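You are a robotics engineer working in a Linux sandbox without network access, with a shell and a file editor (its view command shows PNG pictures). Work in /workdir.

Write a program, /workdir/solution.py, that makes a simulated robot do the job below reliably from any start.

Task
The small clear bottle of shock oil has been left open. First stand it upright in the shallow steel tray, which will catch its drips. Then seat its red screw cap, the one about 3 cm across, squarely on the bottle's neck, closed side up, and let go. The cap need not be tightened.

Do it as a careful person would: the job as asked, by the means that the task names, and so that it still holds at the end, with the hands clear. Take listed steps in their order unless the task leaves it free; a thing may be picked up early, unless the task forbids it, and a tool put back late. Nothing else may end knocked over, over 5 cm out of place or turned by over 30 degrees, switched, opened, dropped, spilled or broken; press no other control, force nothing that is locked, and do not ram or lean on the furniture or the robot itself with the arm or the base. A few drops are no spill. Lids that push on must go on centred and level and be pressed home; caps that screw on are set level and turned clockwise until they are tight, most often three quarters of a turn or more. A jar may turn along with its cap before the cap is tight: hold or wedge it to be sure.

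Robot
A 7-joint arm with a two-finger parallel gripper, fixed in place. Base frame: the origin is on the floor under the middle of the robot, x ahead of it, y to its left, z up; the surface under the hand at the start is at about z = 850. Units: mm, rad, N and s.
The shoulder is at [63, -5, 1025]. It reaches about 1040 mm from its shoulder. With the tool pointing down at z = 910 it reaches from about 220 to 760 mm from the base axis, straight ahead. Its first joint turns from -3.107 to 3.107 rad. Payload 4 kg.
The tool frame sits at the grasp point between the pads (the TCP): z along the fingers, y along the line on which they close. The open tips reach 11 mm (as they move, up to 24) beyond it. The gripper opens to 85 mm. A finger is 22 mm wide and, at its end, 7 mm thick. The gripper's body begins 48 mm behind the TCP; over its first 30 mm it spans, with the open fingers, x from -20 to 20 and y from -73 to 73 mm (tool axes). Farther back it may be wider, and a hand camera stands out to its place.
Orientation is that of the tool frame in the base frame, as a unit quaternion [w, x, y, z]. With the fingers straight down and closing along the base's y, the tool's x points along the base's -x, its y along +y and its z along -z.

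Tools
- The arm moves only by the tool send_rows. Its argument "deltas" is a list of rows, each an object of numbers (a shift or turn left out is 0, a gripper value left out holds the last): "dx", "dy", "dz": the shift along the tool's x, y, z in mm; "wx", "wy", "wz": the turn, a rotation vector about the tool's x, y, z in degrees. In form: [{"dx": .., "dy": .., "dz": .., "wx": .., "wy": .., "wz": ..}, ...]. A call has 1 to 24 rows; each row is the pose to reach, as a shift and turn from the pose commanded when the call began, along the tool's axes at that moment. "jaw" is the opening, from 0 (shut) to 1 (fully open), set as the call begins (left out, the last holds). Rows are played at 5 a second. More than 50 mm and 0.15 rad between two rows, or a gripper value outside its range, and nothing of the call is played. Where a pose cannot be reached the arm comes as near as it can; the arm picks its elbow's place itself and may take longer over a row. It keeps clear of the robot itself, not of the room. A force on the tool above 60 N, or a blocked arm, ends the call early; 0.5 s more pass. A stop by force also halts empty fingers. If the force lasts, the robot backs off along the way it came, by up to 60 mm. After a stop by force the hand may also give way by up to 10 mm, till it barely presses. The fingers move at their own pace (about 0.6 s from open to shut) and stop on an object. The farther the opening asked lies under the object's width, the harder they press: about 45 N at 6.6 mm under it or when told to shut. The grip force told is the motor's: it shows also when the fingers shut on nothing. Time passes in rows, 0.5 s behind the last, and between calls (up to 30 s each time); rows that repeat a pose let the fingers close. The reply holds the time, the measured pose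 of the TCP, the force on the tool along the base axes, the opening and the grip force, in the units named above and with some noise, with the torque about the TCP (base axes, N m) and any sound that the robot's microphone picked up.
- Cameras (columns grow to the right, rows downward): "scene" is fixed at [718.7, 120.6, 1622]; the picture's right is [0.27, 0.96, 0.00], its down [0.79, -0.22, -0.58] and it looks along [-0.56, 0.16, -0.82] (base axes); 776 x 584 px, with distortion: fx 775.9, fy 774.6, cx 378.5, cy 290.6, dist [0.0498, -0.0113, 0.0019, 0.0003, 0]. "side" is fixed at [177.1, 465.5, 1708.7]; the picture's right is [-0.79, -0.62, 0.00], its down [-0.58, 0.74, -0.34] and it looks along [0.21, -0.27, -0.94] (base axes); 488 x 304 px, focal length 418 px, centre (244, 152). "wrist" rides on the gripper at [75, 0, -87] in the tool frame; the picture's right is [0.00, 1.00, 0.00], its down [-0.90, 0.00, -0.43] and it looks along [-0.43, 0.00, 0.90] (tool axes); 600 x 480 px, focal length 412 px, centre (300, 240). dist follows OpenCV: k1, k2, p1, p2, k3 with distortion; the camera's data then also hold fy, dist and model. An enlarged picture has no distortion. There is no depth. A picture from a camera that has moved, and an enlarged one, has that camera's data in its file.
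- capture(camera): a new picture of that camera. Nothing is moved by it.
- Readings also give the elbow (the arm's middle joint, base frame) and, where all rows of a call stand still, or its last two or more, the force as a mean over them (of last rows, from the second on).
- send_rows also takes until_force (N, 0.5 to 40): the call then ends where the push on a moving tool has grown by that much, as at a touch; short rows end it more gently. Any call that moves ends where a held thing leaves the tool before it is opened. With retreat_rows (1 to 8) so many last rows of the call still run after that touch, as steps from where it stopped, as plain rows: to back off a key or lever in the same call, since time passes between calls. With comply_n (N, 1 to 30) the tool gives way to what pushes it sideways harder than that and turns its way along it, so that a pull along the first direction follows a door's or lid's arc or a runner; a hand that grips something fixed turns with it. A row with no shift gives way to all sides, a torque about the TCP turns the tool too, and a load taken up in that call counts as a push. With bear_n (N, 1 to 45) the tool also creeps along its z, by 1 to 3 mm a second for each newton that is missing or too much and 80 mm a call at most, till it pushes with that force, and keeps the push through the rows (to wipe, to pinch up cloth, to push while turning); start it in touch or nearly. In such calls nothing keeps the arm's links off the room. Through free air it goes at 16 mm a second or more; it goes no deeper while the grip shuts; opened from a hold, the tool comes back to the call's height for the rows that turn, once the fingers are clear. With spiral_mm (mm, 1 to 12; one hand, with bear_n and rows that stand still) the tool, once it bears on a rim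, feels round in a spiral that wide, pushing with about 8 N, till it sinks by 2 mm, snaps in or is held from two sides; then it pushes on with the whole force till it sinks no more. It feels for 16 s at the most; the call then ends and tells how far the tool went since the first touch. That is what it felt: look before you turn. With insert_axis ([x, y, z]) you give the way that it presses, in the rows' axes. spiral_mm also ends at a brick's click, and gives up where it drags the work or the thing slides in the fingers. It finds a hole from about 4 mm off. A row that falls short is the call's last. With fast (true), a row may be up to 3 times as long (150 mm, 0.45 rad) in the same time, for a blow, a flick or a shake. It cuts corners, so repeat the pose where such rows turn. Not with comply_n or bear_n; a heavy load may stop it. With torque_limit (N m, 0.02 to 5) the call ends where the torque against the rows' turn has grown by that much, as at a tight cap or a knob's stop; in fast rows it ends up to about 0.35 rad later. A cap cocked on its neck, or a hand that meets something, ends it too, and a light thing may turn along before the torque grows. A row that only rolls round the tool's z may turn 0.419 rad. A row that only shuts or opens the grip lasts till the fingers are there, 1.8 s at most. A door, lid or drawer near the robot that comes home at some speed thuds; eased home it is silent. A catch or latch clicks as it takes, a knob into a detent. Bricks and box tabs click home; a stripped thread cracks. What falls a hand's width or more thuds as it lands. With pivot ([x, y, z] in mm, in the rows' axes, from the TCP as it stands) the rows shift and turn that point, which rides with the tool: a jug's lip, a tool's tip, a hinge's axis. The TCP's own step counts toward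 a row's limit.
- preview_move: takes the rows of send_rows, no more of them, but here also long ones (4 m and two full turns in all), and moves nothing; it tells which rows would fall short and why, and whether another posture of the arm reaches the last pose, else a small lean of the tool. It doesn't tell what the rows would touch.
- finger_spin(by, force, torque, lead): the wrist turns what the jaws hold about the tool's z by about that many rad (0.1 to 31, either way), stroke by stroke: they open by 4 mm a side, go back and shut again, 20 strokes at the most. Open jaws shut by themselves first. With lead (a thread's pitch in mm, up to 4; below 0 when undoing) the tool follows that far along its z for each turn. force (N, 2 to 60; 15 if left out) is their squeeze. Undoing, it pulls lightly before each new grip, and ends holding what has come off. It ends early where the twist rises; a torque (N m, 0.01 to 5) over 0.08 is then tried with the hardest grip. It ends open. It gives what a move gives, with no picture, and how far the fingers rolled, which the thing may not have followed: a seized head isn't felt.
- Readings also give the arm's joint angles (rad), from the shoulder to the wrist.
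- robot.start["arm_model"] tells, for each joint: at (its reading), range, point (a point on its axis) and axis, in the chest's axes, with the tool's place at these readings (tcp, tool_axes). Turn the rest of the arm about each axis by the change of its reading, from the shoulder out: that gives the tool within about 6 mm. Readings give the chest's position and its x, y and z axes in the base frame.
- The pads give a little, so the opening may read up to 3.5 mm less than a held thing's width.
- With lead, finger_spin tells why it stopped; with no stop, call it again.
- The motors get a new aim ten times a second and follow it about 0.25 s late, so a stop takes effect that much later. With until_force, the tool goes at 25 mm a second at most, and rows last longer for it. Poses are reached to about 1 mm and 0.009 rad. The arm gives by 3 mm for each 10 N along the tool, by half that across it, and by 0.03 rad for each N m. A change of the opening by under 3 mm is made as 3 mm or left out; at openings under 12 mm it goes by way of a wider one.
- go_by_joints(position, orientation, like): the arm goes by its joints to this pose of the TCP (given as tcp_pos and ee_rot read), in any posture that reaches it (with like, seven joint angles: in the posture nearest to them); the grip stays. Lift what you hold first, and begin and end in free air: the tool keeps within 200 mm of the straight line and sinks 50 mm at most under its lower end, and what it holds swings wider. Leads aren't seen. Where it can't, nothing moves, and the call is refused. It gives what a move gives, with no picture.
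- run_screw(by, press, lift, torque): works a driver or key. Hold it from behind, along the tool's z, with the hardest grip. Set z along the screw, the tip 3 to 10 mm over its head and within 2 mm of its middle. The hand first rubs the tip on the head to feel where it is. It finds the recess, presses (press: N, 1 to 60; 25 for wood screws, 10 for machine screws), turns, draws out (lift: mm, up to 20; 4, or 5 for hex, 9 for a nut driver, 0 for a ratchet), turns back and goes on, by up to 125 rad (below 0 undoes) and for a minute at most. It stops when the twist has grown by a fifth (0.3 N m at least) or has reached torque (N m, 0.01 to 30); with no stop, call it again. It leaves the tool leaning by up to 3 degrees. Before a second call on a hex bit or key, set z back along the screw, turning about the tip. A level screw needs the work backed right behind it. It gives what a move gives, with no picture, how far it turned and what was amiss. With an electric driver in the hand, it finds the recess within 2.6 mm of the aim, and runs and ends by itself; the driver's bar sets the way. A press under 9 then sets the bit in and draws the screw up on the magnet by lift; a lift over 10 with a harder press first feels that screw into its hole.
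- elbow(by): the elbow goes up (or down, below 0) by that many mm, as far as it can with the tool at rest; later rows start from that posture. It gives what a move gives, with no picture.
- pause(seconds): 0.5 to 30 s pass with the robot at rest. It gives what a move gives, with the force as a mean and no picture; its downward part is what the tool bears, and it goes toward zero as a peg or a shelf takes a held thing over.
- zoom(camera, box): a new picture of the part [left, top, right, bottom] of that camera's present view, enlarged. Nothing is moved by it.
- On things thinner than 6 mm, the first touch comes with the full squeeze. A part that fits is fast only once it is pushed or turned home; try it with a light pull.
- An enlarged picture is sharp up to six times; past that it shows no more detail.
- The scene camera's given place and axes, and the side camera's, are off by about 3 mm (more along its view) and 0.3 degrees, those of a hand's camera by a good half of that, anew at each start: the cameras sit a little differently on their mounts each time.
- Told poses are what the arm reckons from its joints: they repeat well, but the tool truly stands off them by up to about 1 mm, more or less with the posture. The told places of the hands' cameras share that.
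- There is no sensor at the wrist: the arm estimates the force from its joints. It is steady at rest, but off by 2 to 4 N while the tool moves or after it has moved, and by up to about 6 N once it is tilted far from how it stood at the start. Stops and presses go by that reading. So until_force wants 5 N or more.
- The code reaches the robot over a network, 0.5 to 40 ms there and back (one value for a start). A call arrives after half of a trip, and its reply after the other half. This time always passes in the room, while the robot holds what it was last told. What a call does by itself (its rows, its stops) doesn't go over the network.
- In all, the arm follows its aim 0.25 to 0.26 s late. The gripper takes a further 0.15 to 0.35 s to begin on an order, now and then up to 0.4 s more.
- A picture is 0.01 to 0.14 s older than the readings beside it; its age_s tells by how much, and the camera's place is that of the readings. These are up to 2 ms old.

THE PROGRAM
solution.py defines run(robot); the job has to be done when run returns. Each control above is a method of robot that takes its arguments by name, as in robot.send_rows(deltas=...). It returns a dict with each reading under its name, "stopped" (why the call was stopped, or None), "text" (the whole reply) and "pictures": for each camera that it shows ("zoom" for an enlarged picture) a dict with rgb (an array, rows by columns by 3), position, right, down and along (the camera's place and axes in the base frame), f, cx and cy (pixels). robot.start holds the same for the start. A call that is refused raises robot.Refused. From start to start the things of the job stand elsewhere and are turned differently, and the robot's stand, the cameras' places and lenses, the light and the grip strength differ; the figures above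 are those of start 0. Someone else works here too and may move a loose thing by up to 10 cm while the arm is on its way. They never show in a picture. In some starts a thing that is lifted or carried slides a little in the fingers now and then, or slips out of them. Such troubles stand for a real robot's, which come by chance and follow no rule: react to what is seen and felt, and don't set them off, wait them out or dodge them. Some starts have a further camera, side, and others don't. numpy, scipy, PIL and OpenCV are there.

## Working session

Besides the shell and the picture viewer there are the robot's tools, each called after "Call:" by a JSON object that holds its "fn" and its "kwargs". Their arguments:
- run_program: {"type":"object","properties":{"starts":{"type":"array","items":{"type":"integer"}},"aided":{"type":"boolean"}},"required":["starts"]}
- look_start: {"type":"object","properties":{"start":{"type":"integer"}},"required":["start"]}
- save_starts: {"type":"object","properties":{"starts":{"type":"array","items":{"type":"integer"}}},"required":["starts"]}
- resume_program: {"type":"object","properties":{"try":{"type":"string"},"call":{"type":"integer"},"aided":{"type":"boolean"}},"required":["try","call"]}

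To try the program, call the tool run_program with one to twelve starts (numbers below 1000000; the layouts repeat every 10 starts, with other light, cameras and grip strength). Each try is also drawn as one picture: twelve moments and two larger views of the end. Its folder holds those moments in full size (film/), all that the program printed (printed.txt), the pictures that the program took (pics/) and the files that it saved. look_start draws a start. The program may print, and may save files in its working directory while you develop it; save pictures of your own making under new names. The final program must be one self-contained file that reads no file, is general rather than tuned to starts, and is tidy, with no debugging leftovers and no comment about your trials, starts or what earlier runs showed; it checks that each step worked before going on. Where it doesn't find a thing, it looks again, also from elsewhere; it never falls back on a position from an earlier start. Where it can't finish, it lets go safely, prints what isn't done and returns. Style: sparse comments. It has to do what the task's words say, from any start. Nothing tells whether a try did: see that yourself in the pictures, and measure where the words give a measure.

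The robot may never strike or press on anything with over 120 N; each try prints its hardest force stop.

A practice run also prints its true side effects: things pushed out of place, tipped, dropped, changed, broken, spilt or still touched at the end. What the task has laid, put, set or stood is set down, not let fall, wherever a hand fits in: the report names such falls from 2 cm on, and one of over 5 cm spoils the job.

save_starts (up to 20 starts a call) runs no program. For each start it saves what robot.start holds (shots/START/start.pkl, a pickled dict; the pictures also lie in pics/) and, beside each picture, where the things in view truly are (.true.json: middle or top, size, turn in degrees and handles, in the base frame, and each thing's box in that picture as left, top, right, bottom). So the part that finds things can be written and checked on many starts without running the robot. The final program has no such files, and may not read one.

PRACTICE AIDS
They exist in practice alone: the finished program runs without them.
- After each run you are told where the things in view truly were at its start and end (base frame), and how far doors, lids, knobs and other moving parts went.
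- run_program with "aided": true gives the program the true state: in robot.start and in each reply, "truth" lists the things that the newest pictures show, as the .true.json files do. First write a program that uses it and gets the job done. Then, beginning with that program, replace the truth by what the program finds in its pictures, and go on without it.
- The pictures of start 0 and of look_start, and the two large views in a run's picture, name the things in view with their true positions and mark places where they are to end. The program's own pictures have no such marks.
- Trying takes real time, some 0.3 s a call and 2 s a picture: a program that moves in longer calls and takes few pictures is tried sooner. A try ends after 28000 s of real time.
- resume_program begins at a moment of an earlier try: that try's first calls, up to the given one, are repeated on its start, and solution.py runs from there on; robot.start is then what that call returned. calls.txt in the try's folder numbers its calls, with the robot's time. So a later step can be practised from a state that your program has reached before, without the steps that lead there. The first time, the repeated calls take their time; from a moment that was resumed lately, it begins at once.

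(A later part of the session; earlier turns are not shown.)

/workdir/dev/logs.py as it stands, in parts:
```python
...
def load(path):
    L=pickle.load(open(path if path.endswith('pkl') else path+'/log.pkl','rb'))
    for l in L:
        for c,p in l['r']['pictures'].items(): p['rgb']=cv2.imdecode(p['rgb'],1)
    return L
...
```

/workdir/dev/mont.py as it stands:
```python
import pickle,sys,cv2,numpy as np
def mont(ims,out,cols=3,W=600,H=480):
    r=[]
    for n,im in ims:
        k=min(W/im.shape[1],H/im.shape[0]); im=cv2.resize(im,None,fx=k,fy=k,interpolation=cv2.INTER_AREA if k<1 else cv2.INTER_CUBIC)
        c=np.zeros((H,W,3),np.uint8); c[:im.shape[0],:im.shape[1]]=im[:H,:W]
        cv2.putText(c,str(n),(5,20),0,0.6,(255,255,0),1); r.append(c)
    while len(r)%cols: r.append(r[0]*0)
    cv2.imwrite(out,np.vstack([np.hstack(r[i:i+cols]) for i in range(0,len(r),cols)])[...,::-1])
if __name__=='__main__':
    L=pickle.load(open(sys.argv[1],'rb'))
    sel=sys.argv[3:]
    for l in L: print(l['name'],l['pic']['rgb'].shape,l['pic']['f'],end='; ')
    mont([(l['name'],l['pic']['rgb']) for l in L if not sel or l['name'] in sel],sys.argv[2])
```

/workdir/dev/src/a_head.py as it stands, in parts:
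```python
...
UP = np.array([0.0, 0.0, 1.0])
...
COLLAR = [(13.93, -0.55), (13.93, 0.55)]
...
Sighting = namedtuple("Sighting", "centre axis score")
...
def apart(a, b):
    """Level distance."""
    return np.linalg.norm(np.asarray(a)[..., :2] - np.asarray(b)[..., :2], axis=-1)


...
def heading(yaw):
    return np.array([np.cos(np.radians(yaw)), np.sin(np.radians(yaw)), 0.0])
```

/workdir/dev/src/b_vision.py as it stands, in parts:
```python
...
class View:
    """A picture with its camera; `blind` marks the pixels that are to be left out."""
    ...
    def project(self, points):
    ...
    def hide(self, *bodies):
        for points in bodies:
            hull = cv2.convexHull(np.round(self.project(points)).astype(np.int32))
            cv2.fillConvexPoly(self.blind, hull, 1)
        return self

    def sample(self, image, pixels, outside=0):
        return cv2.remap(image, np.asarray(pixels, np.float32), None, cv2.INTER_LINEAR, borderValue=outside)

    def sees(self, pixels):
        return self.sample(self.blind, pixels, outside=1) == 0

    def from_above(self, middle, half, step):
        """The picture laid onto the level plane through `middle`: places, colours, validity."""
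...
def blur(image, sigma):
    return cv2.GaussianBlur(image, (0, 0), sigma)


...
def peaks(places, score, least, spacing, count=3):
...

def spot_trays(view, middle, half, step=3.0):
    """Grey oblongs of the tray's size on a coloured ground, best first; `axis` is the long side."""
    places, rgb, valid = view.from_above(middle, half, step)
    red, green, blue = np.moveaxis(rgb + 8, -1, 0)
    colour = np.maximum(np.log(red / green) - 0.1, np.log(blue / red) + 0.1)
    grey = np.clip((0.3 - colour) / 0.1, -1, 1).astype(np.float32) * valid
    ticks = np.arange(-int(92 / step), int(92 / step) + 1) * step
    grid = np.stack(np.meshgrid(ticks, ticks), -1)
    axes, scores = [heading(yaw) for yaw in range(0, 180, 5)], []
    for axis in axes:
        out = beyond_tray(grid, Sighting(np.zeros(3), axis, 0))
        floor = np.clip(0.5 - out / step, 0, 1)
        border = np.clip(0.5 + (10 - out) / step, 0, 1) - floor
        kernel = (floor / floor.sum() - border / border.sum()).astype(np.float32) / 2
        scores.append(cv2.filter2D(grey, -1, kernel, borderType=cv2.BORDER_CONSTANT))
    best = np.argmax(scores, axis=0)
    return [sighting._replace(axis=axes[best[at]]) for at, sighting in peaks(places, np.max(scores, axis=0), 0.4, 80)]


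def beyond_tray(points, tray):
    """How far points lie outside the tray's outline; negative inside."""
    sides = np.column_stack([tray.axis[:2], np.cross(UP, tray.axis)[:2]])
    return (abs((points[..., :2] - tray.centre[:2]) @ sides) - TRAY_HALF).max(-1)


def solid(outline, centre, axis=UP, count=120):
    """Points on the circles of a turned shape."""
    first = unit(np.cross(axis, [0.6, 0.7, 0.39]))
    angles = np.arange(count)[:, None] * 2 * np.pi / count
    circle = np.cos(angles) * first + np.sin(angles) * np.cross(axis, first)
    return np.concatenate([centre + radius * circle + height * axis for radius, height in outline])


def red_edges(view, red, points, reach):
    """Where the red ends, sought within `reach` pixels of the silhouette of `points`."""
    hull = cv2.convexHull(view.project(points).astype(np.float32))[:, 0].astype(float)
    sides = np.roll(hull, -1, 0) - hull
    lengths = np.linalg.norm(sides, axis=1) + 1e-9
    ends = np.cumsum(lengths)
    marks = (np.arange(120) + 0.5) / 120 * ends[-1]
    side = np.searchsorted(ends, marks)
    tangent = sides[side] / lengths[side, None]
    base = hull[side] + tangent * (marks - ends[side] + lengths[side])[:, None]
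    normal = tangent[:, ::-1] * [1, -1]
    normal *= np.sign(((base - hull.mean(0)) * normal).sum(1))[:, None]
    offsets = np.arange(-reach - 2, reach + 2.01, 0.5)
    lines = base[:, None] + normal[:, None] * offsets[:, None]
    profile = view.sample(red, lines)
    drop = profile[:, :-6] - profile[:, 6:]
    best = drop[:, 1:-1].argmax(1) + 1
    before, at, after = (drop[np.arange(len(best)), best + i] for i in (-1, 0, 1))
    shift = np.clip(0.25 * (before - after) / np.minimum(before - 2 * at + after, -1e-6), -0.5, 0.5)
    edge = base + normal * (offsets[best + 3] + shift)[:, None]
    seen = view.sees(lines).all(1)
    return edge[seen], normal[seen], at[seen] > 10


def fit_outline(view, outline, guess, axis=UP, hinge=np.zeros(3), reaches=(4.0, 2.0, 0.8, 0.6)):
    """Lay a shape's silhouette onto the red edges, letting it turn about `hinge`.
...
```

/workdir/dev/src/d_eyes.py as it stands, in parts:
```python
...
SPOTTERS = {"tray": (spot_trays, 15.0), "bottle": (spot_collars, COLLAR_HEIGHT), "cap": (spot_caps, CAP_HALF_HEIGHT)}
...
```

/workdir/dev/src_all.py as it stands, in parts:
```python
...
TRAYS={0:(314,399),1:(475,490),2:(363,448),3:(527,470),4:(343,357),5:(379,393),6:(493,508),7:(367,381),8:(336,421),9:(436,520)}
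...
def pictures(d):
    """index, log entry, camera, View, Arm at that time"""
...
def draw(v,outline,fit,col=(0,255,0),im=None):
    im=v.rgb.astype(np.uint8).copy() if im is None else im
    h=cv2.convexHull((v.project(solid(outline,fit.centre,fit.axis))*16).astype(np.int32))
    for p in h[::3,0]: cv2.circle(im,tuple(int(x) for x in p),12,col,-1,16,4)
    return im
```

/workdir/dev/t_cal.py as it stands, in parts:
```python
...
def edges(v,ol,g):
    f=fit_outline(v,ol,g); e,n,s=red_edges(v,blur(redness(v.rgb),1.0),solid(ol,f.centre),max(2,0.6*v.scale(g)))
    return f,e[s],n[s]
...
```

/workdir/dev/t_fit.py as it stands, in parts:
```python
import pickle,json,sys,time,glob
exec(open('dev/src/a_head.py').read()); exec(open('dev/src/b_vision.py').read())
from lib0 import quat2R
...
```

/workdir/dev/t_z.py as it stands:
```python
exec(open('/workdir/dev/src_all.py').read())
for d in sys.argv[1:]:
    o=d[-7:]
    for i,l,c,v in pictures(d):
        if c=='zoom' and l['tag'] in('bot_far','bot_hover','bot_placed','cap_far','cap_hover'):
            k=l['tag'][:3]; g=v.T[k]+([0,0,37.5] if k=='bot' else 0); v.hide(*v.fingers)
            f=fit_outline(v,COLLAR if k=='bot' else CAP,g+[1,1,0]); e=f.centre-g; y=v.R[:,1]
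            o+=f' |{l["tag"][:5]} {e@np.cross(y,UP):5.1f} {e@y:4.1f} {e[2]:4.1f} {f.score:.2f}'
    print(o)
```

View /workdir/dev/a.png

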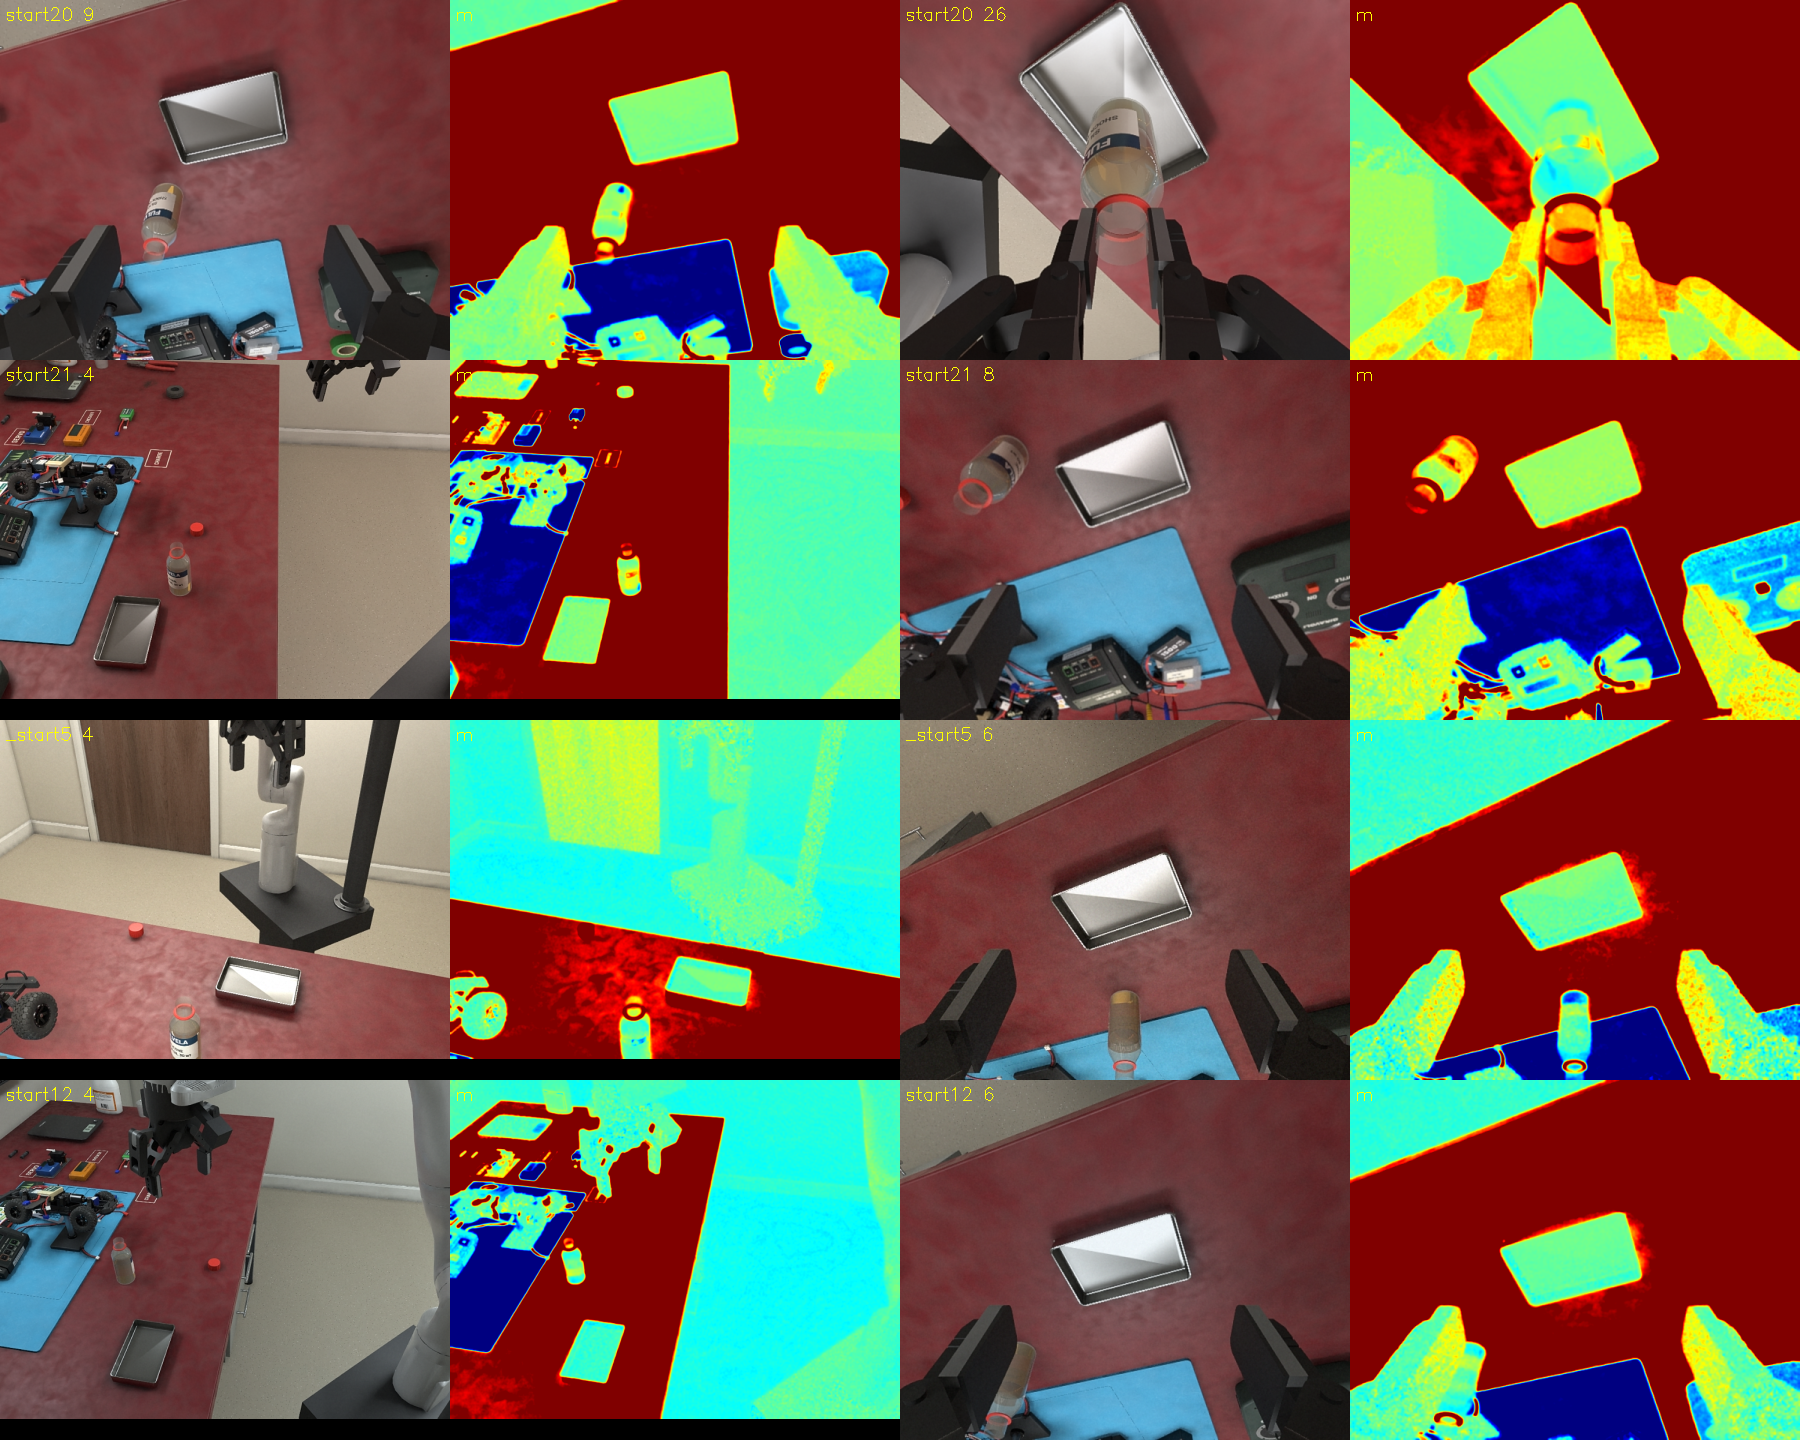

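```bash
cd /workdir; cat > dev/t_x.py <<'E'
exec(open('/workdir/dev/src_all.py').read())
ims=[]
for d,sel in (('runs/011_start20',lambda i,l:i in(15,20)),('runs/010_start13',lambda i,l:l['tag'] in('bot_far','bot_hover')),('runs/010_start9',lambda i,l:l['tag'] in('bot_far','bot_hover'))):
    for i,l,c,v in pictures(d):
        if c=='zoom' and sel(i,l):
            g=v.T['bot']+[0,0,37.5]
            f=fit_outline(v,COLLAR,g+[1,1,0]); print(d,i,g,f.centre-g,f.score)
            red=blur(16*(np.sqrt(v.rgb[...,0]+4)-1.14*np.sqrt(v.rgb[...,1]+4)),1.0)
            ims+=[(f'{d[-7:]} {i}',draw(v,COLLAR,f)),('red',np.repeat(np.clip(red*2+40,0,255).astype(np.uint8)[...,None],3,2))]
mont(ims,'dev/a.png',4,450,360)
E
python dev/t_x.py
```

```text
runs/011_start20 15 [ 455.   391.   943.5] [ 3.23 -1.73 -3.17] 1.0
runs/011_start20 20 [ 455.   391.   943.5] [ 3.4  -1.82 -2.68] 0.975
runs/010_start13 12 [ 633.   120.   943.5] [ 20.55 -10.17 -24.97] 0.55
runs/010_start13 15 [ 633.   120.   943.5] [ 13.66  -7.08 -16.61] 0.5416666666666666
runs/010_start9 12 [ 457.   327.   943.5] [ 1.62  0.19  4.06] 0.975
runs/010_start9 15 [ 457.   327.   943.5] [ 1.39  0.04  3.76] 0.9833333333333333
```

View /workdir/dev/a.png

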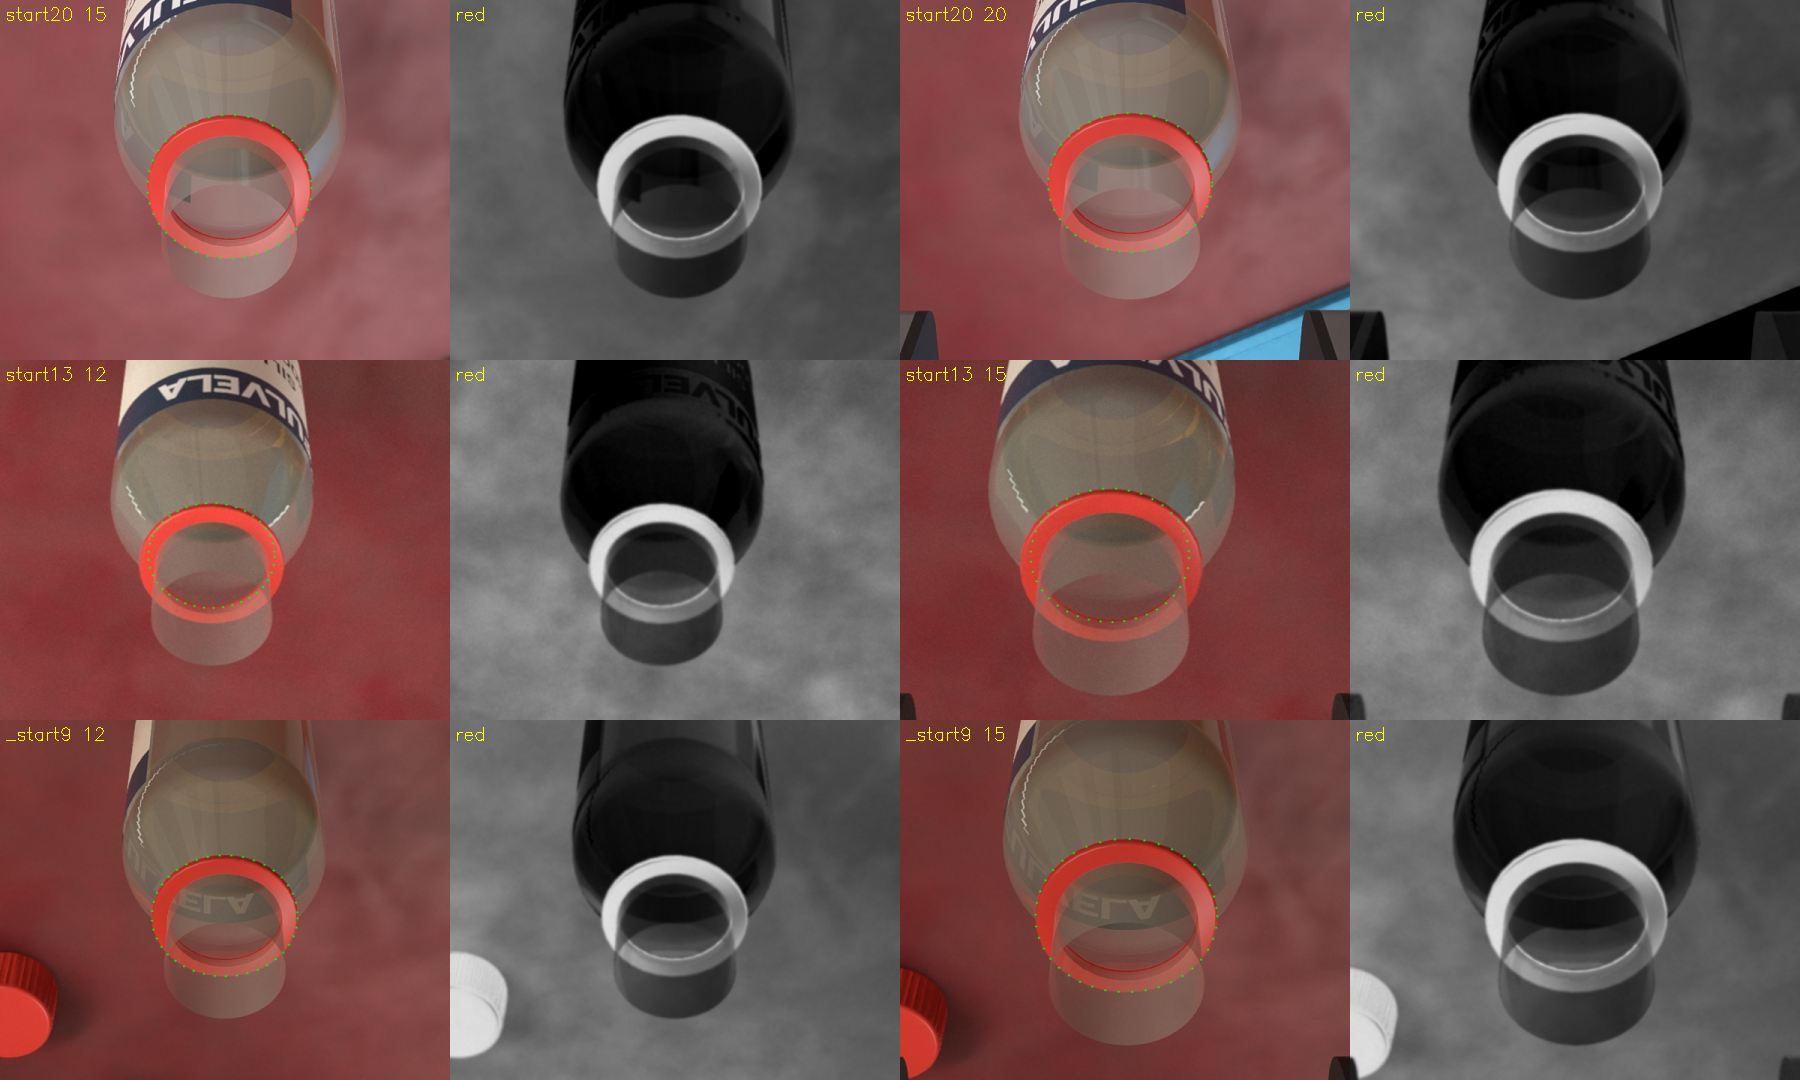

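```bash
cd /workdir; python - <<'E'
s=open('dev/src/b_vision.py').read()
a=s.index('def spot_trays'); b=s.index('def beyond_tray')
s=s[:a]+'''def spot_trays(view, middle, half, step=2.5):
    """Grey oblongs of the tray's size on a coloured ground, best first; `axis` is the long side."""
    places, rgb, valid = view.from_above(middle, half, step)
    red, green, blue = np.moveaxis(np.log(rgb + 8), -1, 0)
    grey = np.clip((0.2 - abs(red + blue - 2 * green)) / 0.06, -1, 1) * valid
    ticks = np.arange(-int(92 / step), int(92 / step) + 1) * step
    grid = np.stack(np.meshgrid(ticks, ticks), -1)

    def mean_over(area):
        total, seen = (cv2.filter2D(image.astype(np.float32), -1, area / area.sum(), borderType=cv2.BORDER_CONSTANT)
                       for image in (grey, valid))
        return total / np.maximum(seen, 0.7)

    axes, scores = [heading(yaw) for yaw in range(0, 180, 5)], []
    for axis in axes:
        out = beyond_tray(grid, Sighting(np.zeros(3), axis, 0))
        floor = np.clip(0.5 - (out - 1) / step, 0, 1)
        border = np.clip(0.5 - (out - 11) / step, 0, 1) - floor
        scores.append((mean_over(floor) - mean_over(border)) / 2)
    best = np.argmax(scores, axis=0)
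    return [sighting._replace(axis=axes[best[at]]) for at, sighting in peaks(places, np.max(scores, axis=0), 0.4, 80)]


'''+s[b:]
a=s.index('def red_edges')
s=s[:a]+'''def silhouette(view, points, count=120):
    """Evenly spaced pixels on the silhouette of a convex body, and the outward normals there."""
    hull = cv2.convexHull(view.project(points).astype(np.float32))[:, 0].astype(float)
    sides = np.roll(hull, -1, 0) - hull
    lengths = np.linalg.norm(sides, axis=1) + 1e-9
    ends = np.cumsum(lengths)
    marks = (np.arange(count) + 0.5) / count * ends[-1]
    side = np.searchsorted(ends, marks)
    tangent = sides[side] / lengths[side, None]
    base = hull[side] + tangent * (marks - ends[side] + lengths[side])[:, None]
    normal = tangent[:, ::-1] * [1, -1]
    return base, normal * np.sign(((base - hull.mean(0)) * normal).sum(1))[:, None]


def slide_onto_red(view, red, points, reach=8.0):
    """The shift across the line of sight that best lays a body's silhouette on the red edges."""
    base, normal = silhouette(view, points)
    scale = view.scale(points.mean(0))
    ticks = np.arange(-reach, reach + 0.1, 0.5)
    shifts = np.stack(np.meshgrid(ticks, ticks), -1).reshape(-1, 1, 2)
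    inside, outside = (base + scale * (shifts + side * normal) for side in (-0.8, 0.8))
    drop = np.clip(view.sample(red, inside) - view.sample(red, outside), -25, 25)
    best = (drop * view.sees(inside) * view.sees(outside)).sum(1).argmax()
    return shifts[best, 0] @ view.axes[:2]


def red_edges(view, red, points, reach):
    """Where the red ends, sought within `reach` pixels of a body's silhouette."""
    base, normal = silhouette(view, points)
    offsets = np.arange(-reach - 2, reach + 2.01, 0.5)
    lines = base[:, None] + normal[:, None] * offsets[:, None]
    profile = view.sample(red, lines)
    drop = profile[:, :-6] - profile[:, 6:]
    best = drop[:, 1:-1].argmax(1) + 1
    before, at, after = (drop[np.arange(len(best)), best + i] for i in (-1, 0, 1))
    shift = np.clip(0.25 * (before - after) / np.minimum(before - 2 * at + after, -1e-6), -0.5, 0.5)
    edge = base + normal * (offsets[best + 3] + shift)[:, None]
    seen = view.sees(lines).all(1)
    return edge[seen], normal[seen], at[seen] > 10


def fit_outline(view, outline, guess, axis=UP, hinge=np.zeros(3)):
    """Lay a shape's silhouette onto the red edges, letting it turn about `hinge`.

    The score is the share of the silhouette that agrees.
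    """
    red = blur(16 * (np.sqrt(view.rgb[..., 0] + 4) - 1.14 * np.sqrt(view.rgb[..., 1] + 4)), 1.0)
    scale = view.scale(guess)

    def placed(x):
        return guess + x[:3], Rotation.from_rotvec(hinge * x[3], degrees=True).apply(axis)

    def misfit(x):
        pixels = view.project(solid(outline, *placed(x)))
        return ((normal @ pixels.T).max(1) - (normal * edge).sum(1)) / scale

    best = np.append(slide_onto_red(view, red, solid(outline, guess, axis)), 0.0)
    for reach in (2.0, 1.2, 0.7, 0.6):
        edge, normal, strong = red_edges(view, red, solid(outline, *placed(best)), max(reach * scale, 2.0))
        if strong.sum() < 20:
            return Sighting(guess, axis, 0.0)
        best = least_squares(lambda x: np.append(misfit(x)[strong], 0.005 * x[2:]), best, loss="cauchy",
                             f_scale=reach / 6, x_scale=10.0, max_nfev=15).x
    return Sighting(*placed(best), float(np.mean(strong & (abs(misfit(best)) < max(0.3, 0.8 / scale)))))


'''
open('dev/src/b_vision.py','w').write(s)
E
python dev/t_z.py runs/010_start13 runs/010_start5 runs/009_start1
cat > dev/t_tray.py <<'E'
exec(open('/workdir/dev/src_all.py').read())
import re
for d in sys.argv[1:]:
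    s=int(re.search(r'start(\d+)',d).group(1)); tr=np.array([*TRAYS[s%10],865]); o=f'{s:3d}'
    for i,l,c,v in pictures(d):
        if (l['call']=='start' and c!='wrist') or (c=='wrist' and (l['tag'] in('survey','tray','bot_over','bot_placed') or (l['tag']=='' and i in(8,9,26)))):
            if l['tag'] in('bot_over','bot_placed'): v.hide(solid([(22,-57),(22,25),(14,57)],v.T['bot']))
            t0=time.time(); r=spot_trays(v,tr if c=='wrist' else np.array([400,250,865]),250 if c=='wrist' else 550)
            good=[x for x in r if apart(x.centre,tr)<25]; bad=[x for x in r if apart(x.centre,tr)>=25]
            o+=f' |{(l["tag"] or c)[:5]} '+(f'{good[0].score:.2f} e{apart(good[0].centre,tr):2.0f}' if good else '--------')+(f'({bad[0].score:.2f})' if bad else '      ')
    print(o,f'{time.time()-t0:.1f}')
E
python dev/t_tray.py runs/009_* runs/010_* runs/011_*
```

```text
start13 |cap_f   1.5 -2.8  5.1 1.00 |bot_f   3.4 -3.0  4.3 0.98 |bot_h   2.7 -2.1  4.2 0.97 |bot_p   2.2 -2.2  4.1 1.00 |cap_h   2.3 -1.6  2.4 0.99
_start5 |cap_f   2.8 -1.0  2.0 0.97 |bot_f   4.2 -1.9  2.4 1.00 |bot_h   4.0 -1.7  2.6 1.00 |bot_p   3.3 -1.7  2.6 1.00 |cap_h   3.5 -1.1  0.2 0.96
_start1 |cap_f  -1.7  0.7  4.7 0.98 |bot_f   0.1  1.1  4.6 0.99 |bot_h   0.2  1.5  4.7 0.99 |bot_p  -0.5  1.6  4.8 1.00 |cap_h  -0.7  1.6  2.9 0.98
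  1 |scene 0.89 e 6(0.53) |side 0.87 e 4(0.54) |surve 0.88 e 4(0.43) |tray 0.85 e 5(0.48) |bot_o 0.89 e 2       |bot_p 0.87 e 2       0.3
  2 |scene 0.96 e 6(0.49) |side 0.94 e 4(0.46) |surve 0.90 e 6(0.50) |tray 0.85 e 4(0.52) |bot_o 0.90 e 2       |bot_p 0.89 e 2       0.3
  3 |scene 0.93 e 3(0.64) |side 0.94 e 3(0.48) |surve 0.87 e 2       |tray 0.81 e 2       |bot_o 0.89 e 0       |bot_p 0.89 e 0       0.3
  6 |scene 0.92 e 5(0.47) |side 0.90 e 3(0.69) |surve 0.85 e 0       |tray 0.79 e 2(0.40) |bot_o 0.89 e 0(0.44) |bot_p 0.88 e 0(0.46) 0.3
 10 |scene 0.95 e 9(0.54) |side 0.94 e 2(0.65) |surve 0.92 e 4(0.53) |tray 0.87 e 6(0.59) |bot_o 0.90 e 4       |bot_p 0.88 e 2       0.3
 11 |scene 0.84 e12(0.53) |side 0.92 e 5(0.49) |surve 0.85 e 2(0.42) |tray 0.83 e 2(0.48) |bot_o 0.91 e 2       |bot_p 0.90 e 2       0.3
 12 |scene 0.95 e 3(0.61) |side 0.94 e 3(0.51) |surve 0.94 e 0(0.62) |tray 0.85 e 2(0.52) |bot_o 0.91 e 0       |bot_p 0.92 e 0       0.3
 13 |scene 0.92 e 2(0.59) |side 0.93 e 2(0.51) |surve 0.79 e 5       |tray 0.71 e 8       |bot_o 0.85 e 5       |bot_p 0.84 e 5       0.3
  2 |scene 0.96 e 6(0.49) |side 0.94 e 4(0.46) |surve 0.90 e 6(0.50) |tray 0.85 e 4(0.52) |bot_o 0.91 e 2       |bot_p 0.91 e 2       0.3
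  4 |scene 0.87 e 4(0.68) |side 0.92 e 2(0.52) |surve 0.92 e 6(0.50) |tray 0.87 e 6(0.56) |bot_o 0.89 e 6       |bot_p 0.89 e 2       0.3
  5 |scene 0.92 e 5(0.60) |side 0.91 e 2(0.72) |surve 0.94 e 5(0.50) |tray 0.89 e 8(0.56) |bot_o 0.90 e 5       |bot_p 0.88 e 5       0.3
  7 |scene 0.92 e 9       |side 0.93 e 2(0.64) |surve 0.93 e 4(0.50) |tray 0.90 e 7(0.53) |bot_o 0.93 e 4       |bot_p 0.92 e 4       0.3
  8 |scene 0.93 e 6(0.56) |side 0.93 e 2(0.72) |surve 0.94 e 2(0.50) |tray 0.91 e 4(0.47) |bot_o 0.93 e 0       |bot_p 0.93 e 2       0.3
  9 |scene 0.91 e 4(0.55) |side 0.92 e 3(0.56) |surve 0.89 e 4       |tray 0.87 e 6(0.45) |bot_o 0.89 e 2       |bot_p 0.89 e 2       0.3
 20 |scene 0.94 e 4(0.56) |side 0.94 e 2(0.49) |wrist 0.95 e 2       |wrist 0.79 e 6(0.49) 0.3
 21 |scene 0.95 e 2(0.62) |side 0.94 e 5(0.51) |wrist 0.92 e 2(0.55) |wrist --------       0.3
```

```bash
cd /workdir; python - <<'E'
s=open('dev/src/b_vision.py').read()
s=s.replace('''    grey = np.clip((0.2 - abs(red + blue - 2 * green)) / 0.06, -1, 1) * valid
''','''    colour = np.maximum(abs(red + blue - 2 * green), (blue - red) / 2.5)
    grey = np.clip((0.2 - colour) / 0.06, -1, 1) * valid
''')
open('dev/src/b_vision.py','w').write(s)
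E
cat > dev/t_x.py <<'E'
exec(open('/workdir/dev/src_all.py').read())
import re
ims=[]
for d in sorted(glob.glob('runs/009*')+glob.glob('runs/010*')):
    s=int(re.search(r'start(\d+)',d).group(1)); tr=np.array([*TRAYS[s%10],865])
    for i,l,c,v in pictures(d):
        if (l['call']=='start' and c!='wrist') or (c=='wrist' and l['tag'] in('survey','tray')):
            for x in spot_trays(v,np.array([400,250,865]),550):
                good=apart(x.centre,tr)<25
                if (not good and x.score>0.62) or (good and x.score<0.84):
                    _,rgb,_=v.from_above(x.centre,100,0.8); ims.append((f'{s} {c} {x.score:.2f} {x.centre[:2]}',rgb.astype(np.uint8)))
mont(ims,'dev/a.png',5,320,300)
E
python dev/t_x.py
```

```text
(no output)
```

View /workdir/dev/a.png

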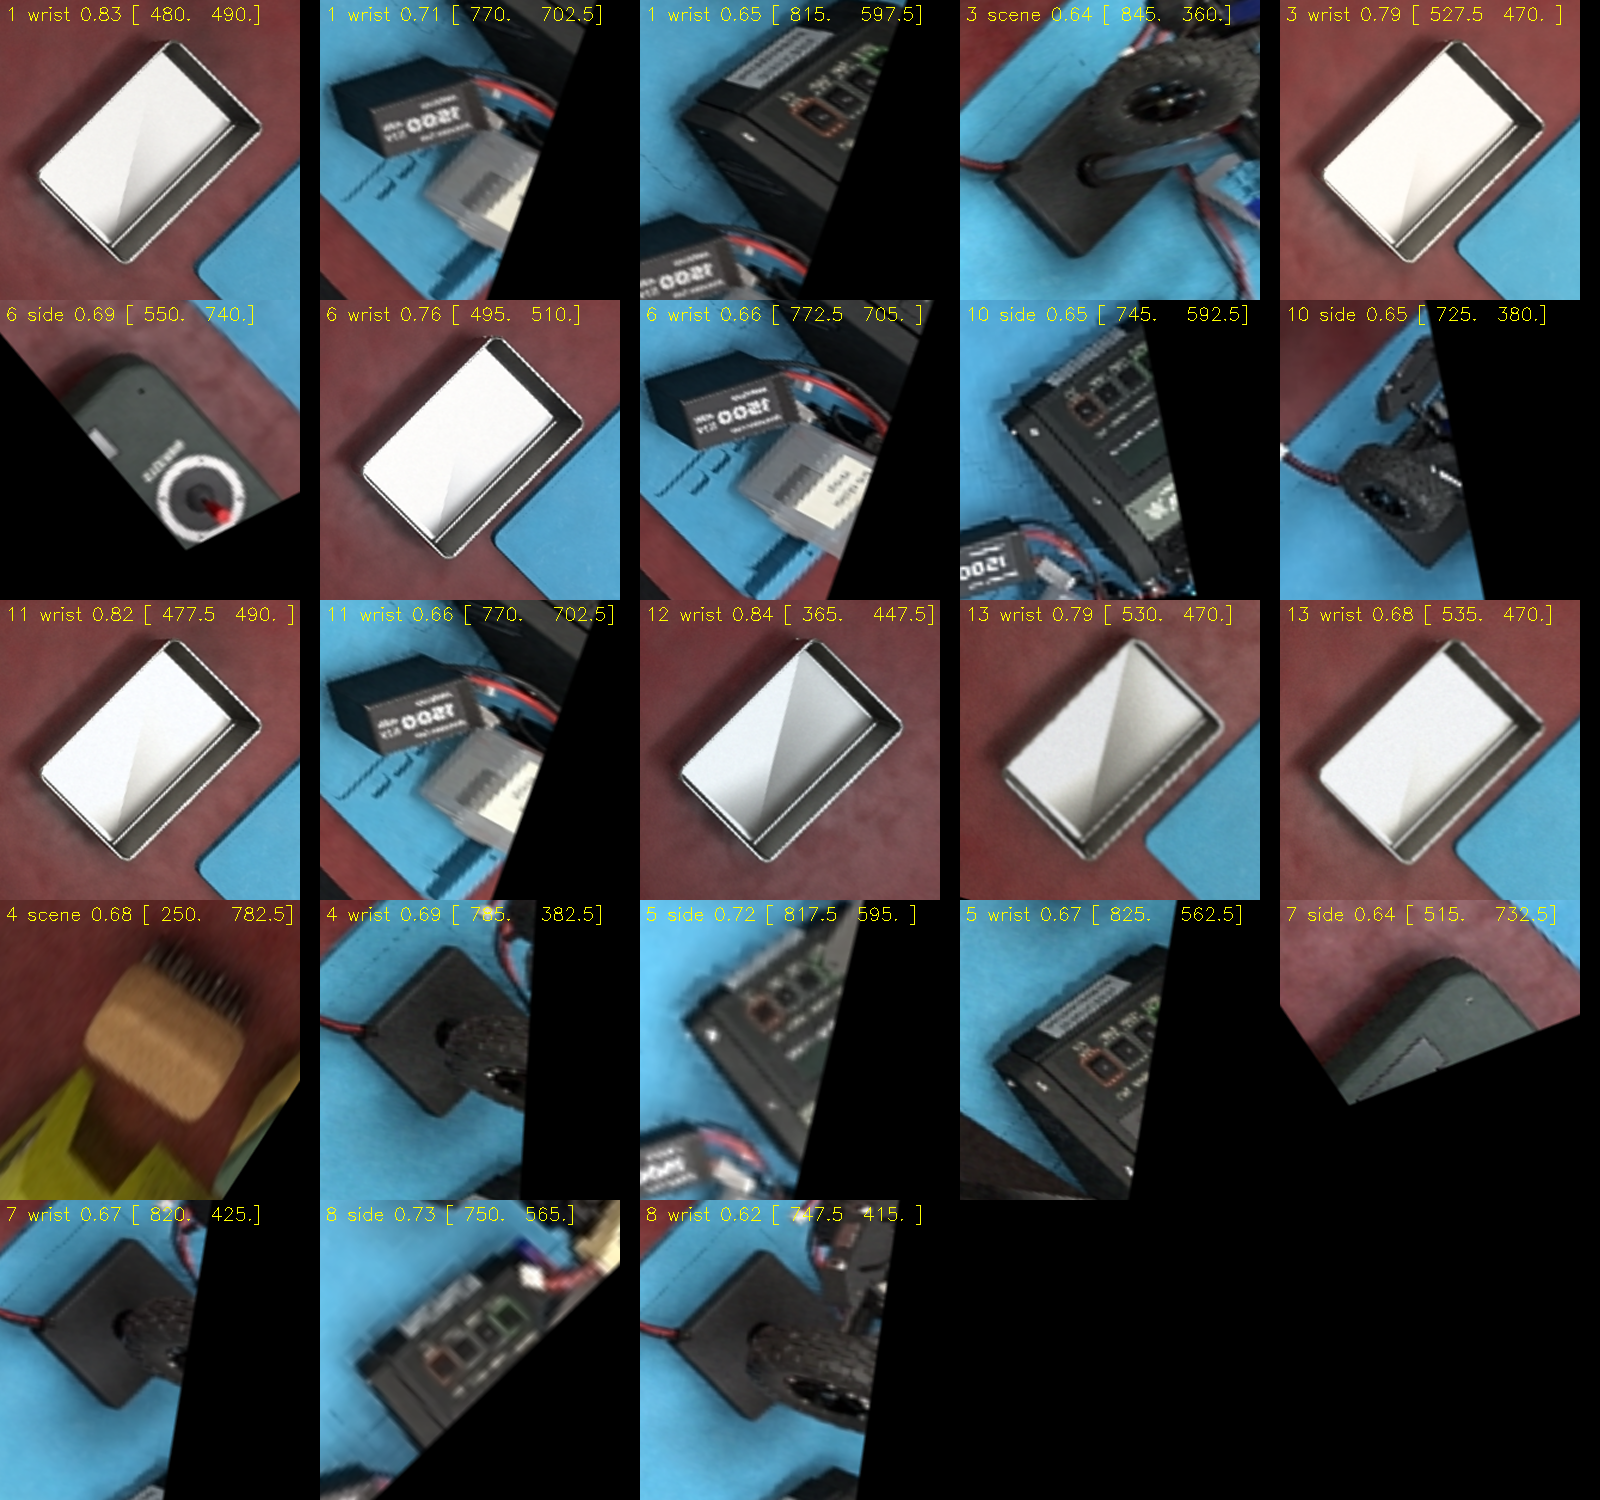

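```bash
cd /workdir; python - <<'E'
s=open('dev/src/b_vision.py').read()
s=s.replace('''    grey = np.clip((0.2 - colour) / 0.06, -1, 1) * valid
''','''    bench = valid & (red - green > 0.3)
    shine = green - (np.median(green[bench]) if bench.any() else 0)
    grey = np.clip(np.minimum((0.2 - colour) / 0.06, shine / 0.15), -1, 1) * valid
''').replace("Grey oblongs of the tray's size on a coloured ground","Light grey oblongs of the tray's size")
open('dev/src/b_vision.py','w').write(s)
E
python dev/t_tray.py runs/009_* runs/010_* runs/011_*
cat > dev/t_spot.py <<'E'
exec(open('/workdir/dev/src_all.py').read())
for s in map(int,sys.argv[1:]):
    d=pickle.load(open(f'shots/{s}/start.pkl','rb'))
    T={t['name']:np.array(t['centre'][:2]) for t in json.load(open(f'shots/{s}/pics/000_scene.true.json'))['things'] if 'centre' in t}
    o=f'{s:2d}'
    for c in ('scene','side'):
        if c not in d['pictures']: continue
        v=View(d['pictures'][c]); t0=time.time()
        for k,tr in (('cap',T.get('lid',(0,0))),('bottle',T.get('shock oil bottle',(0,0))),('tray',TRAYS[s%10])):
            f,z=SPOTTERS[k]; r=f(v,np.array([350,200,850+z]),550)
            good=[x for x in r if apart(x.centre,tr)<20]; bad=[x for x in r if apart(x.centre,tr)>=20]
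            o+=' | '+(f'{good[0].score:.2f} e{apart(good[0].centre,tr):2.0f}' if good else '--------')+' '+(f'({bad[0].score:.2f})' if bad else '      ')
        o+=' ||'
    print(o)
E
python dev/t_spot.py $(seq 0 19)
```

```text
  1 |scene 0.81 e 6(0.63) |side 0.86 e 4(0.57) |surve 0.86 e 4(0.43) |tray 0.81 e10(0.44) |bot_o 0.81 e 2       |bot_p 0.78 e 2       0.3
  2 |scene 0.84 e 6(0.58) |side 0.89 e 4(0.42) |surve 0.81 e 6(0.51) |tray 0.80 e 4(0.52) |bot_o 0.79 e 2       |bot_p 0.79 e 2       0.3
  3 |scene 0.82 e 3(0.49) |side 0.85 e 3(0.46) |surve 0.85 e 2       |tray 0.78 e 2       |bot_o 0.80 e 0       |bot_p 0.78 e 0       0.3
  6 |scene 0.80 e 5(0.50) |side 0.86 e 3(0.70) |surve 0.82 e 0       |tray 0.77 e 2       |bot_o 0.79 e 0       |bot_p 0.78 e 0       0.3
 10 |scene 0.83 e 9(0.61) |side 0.89 e 2(0.45) |surve 0.85 e 2(0.54) |tray 0.81 e 6(0.55) |bot_o 0.78 e 4       |bot_p 0.76 e 2       0.3
 11 |scene 0.73 e12(0.48) |side 0.85 e 5(0.49) |surve 0.83 e 2(0.42) |tray 0.79 e 2(0.44) |bot_o 0.82 e 0       |bot_p 0.79 e 2       0.3
 12 |scene 0.82 e 3(0.49) |side 0.84 e 3(0.50) |surve 0.83 e 0(0.62) |tray 0.79 e 2(0.52) |bot_o 0.80 e 0       |bot_p 0.80 e 0       0.3
 13 |scene 0.84 e 2(0.59) |side 0.89 e 2(0.50) |surve 0.80 e 5       |tray 0.71 e 8       |bot_o 0.77 e 5       |bot_p 0.74 e 5       0.3
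  2 |scene 0.84 e 6(0.58) |side 0.89 e 4(0.42) |surve 0.81 e 6(0.51) |tray 0.80 e 4(0.52) |bot_o 0.81 e 2       |bot_p 0.80 e 2       0.3
  4 |scene 0.81 e 4(0.67) |side 0.88 e 5(0.51) |surve 0.86 e 6(0.56) |tray 0.82 e 6(0.53) |bot_o 0.78 e 4       |bot_p 0.76 e 2       0.3
  5 |scene 0.79 e 5(0.50) |side 0.87 e 4(0.56) |surve 0.85 e 5(0.50) |tray 0.83 e 8(0.54) |bot_o 0.78 e 5       |bot_p 0.72 e 5       0.3
  7 |scene 0.84 e 9(0.44) |side 0.87 e 2(0.53) |surve 0.86 e 4(0.50) |tray 0.82 e 7(0.52) |bot_o 0.80 e 4       |bot_p 0.77 e 4       0.3
  8 |scene 0.90 e 6(0.58) |side 0.87 e 2(0.60) |surve 0.87 e 2(0.52) |tray 0.85 e 4(0.47) |bot_o 0.83 e 0       |bot_p 0.81 e 2       0.3
  9 |scene 0.90 e 4(0.49) |side 0.88 e 5(0.57) |surve 0.86 e 4       |tray 0.84 e 6(0.45) |bot_o 0.80 e 2       |bot_p 0.80 e 2       0.3
 20 |scene 0.90 e 4(0.52) |side 0.90 e 2(0.48) |wrist 0.91 e 2       |wrist 0.72 e 8(0.43) 0.3
 21 |scene 0.85 e 2(0.65) |side 0.91 e 5(0.48) |wrist 0.88 e 2       |wrist --------       0.3
 0 | 0.51 e 5 (0.44) | 0.33 e 3        | 0.92 e 4 (0.58) || | 0.48 e 3 (0.26) | 0.20 e 4 (0.08) | 0.89 e 4 (0.61) ||
 1 | 0.50 e 4 (0.19) | 0.37 e 2        | 0.80 e 6 (0.63) || | 0.50 e 2 (0.48) | 0.24 e 2        | 0.86 e 4 (0.56) ||
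 2 | 0.36 e10        | 0.28 e 6        | 0.83 e 6 (0.58) || | 0.51 e 1 (0.23) | --------        | 0.88 e 4 (0.42) ||
 3 | 0.38 e 4 (0.42) | 0.20 e 1        | 0.82 e 3 (0.45) || | 0.51 e 3 (0.20) | 0.15 e 1        | 0.84 e 3 (0.46) ||
 4 | 0.47 e 4        | 0.38 e 2        | 0.81 e 4 (0.44) || | 0.48 e 2 (0.35) | --------        | 0.88 e 5 (0.52) ||
 5 | 0.27 e14 (0.15) | 0.39 e 2        | 0.79 e 5 (0.50) || | 0.48 e 2 (0.32) | 0.19 e 2        | 0.86 e 4 (0.53) ||
 6 | 0.52 e 3 (0.38) | 0.30 e 7        | 0.80 e 5 (0.50) || | 0.50 e 5 (0.22) | 0.20 e 4        | 0.86 e 3 (0.56) ||
 7 | 0.43 e13 (0.10) | 0.32 e 7        | 0.84 e 9 (0.56) || | 0.48 e 3        | 0.21 e 2        | 0.87 e 2 (0.51) ||
 8 | 0.50 e 6        | 0.34 e 5        | 0.89 e 6 (0.58) || | 0.50 e 2 (0.10) | 0.26 e 2        | 0.86 e 2 (0.52) ||
 9 | 0.51 e 3 (0.14) | 0.32 e 2        | 0.89 e 4 (0.50) || | 0.52 e 4 (0.39) | 0.13 e 3 (0.13) | 0.88 e 5 (0.57) ||
10 | 0.43 e 9        | 0.28 e 7        | 0.83 e 9 (0.61) || | 0.50 e 1        | 0.24 e 3        | 0.89 e 2 (0.45) ||
11 | 0.50 e11        | 0.38 e 9        | 0.72 e12 (0.48) || | 0.50 e 2        | 0.06 e 2        | 0.84 e 5 (0.43) ||
12 | 0.43 e 4 (0.35) | 0.25 e 7 (0.06) | 0.82 e 3 (0.42) || | 0.50 e 4 (0.17) | 0.24 e 4        | 0.83 e 3 (0.50) ||
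13 | 0.46 e 4 (0.14) | 0.33 e 1        | 0.84 e 2 (0.51) || | 0.48 e 2 (0.19) | 0.14 e 2        | 0.89 e 2 (0.43) ||
14 | 0.53 e 4 (0.13) | 0.35 e 3        | 0.89 e 3 (0.54) || | 0.49 e 5 (0.32) | 0.11 e 4        | 0.47 e12 (0.48) ||
15 | 0.38 e12 (0.23) | 0.21 e 8        | 0.77 e 7 (0.72) || | 0.51 e 1        | 0.17 e 3        | 0.88 e 2 (0.45) ||
16 | 0.44 e 6 (0.47) | 0.18 e 5        | 0.83 e 4 (0.46) || | 0.52 e 4 (0.10) | 0.09 e 4        | 0.87 e 3        ||
17 | 0.52 e 2 (0.20) | 0.24 e 0        | 0.82 e 4 (0.44) || | 0.54 e 4 (0.20) | --------        | 0.90 e 5 (0.43) ||
18 | 0.53 e 1        | 0.37 e 3        | 0.91 e 5 (0.44) || | 0.50 e 4 (0.56) | --------        | 0.84 e 5 (0.50) ||
19 | 0.43 e 7 (0.33) | 0.30 e 3        | 0.87 e 2 (0.64) || | 0.53 e 2 (0.52) | 0.21 e 2        | 0.77 e 2 (0.51) ||
```

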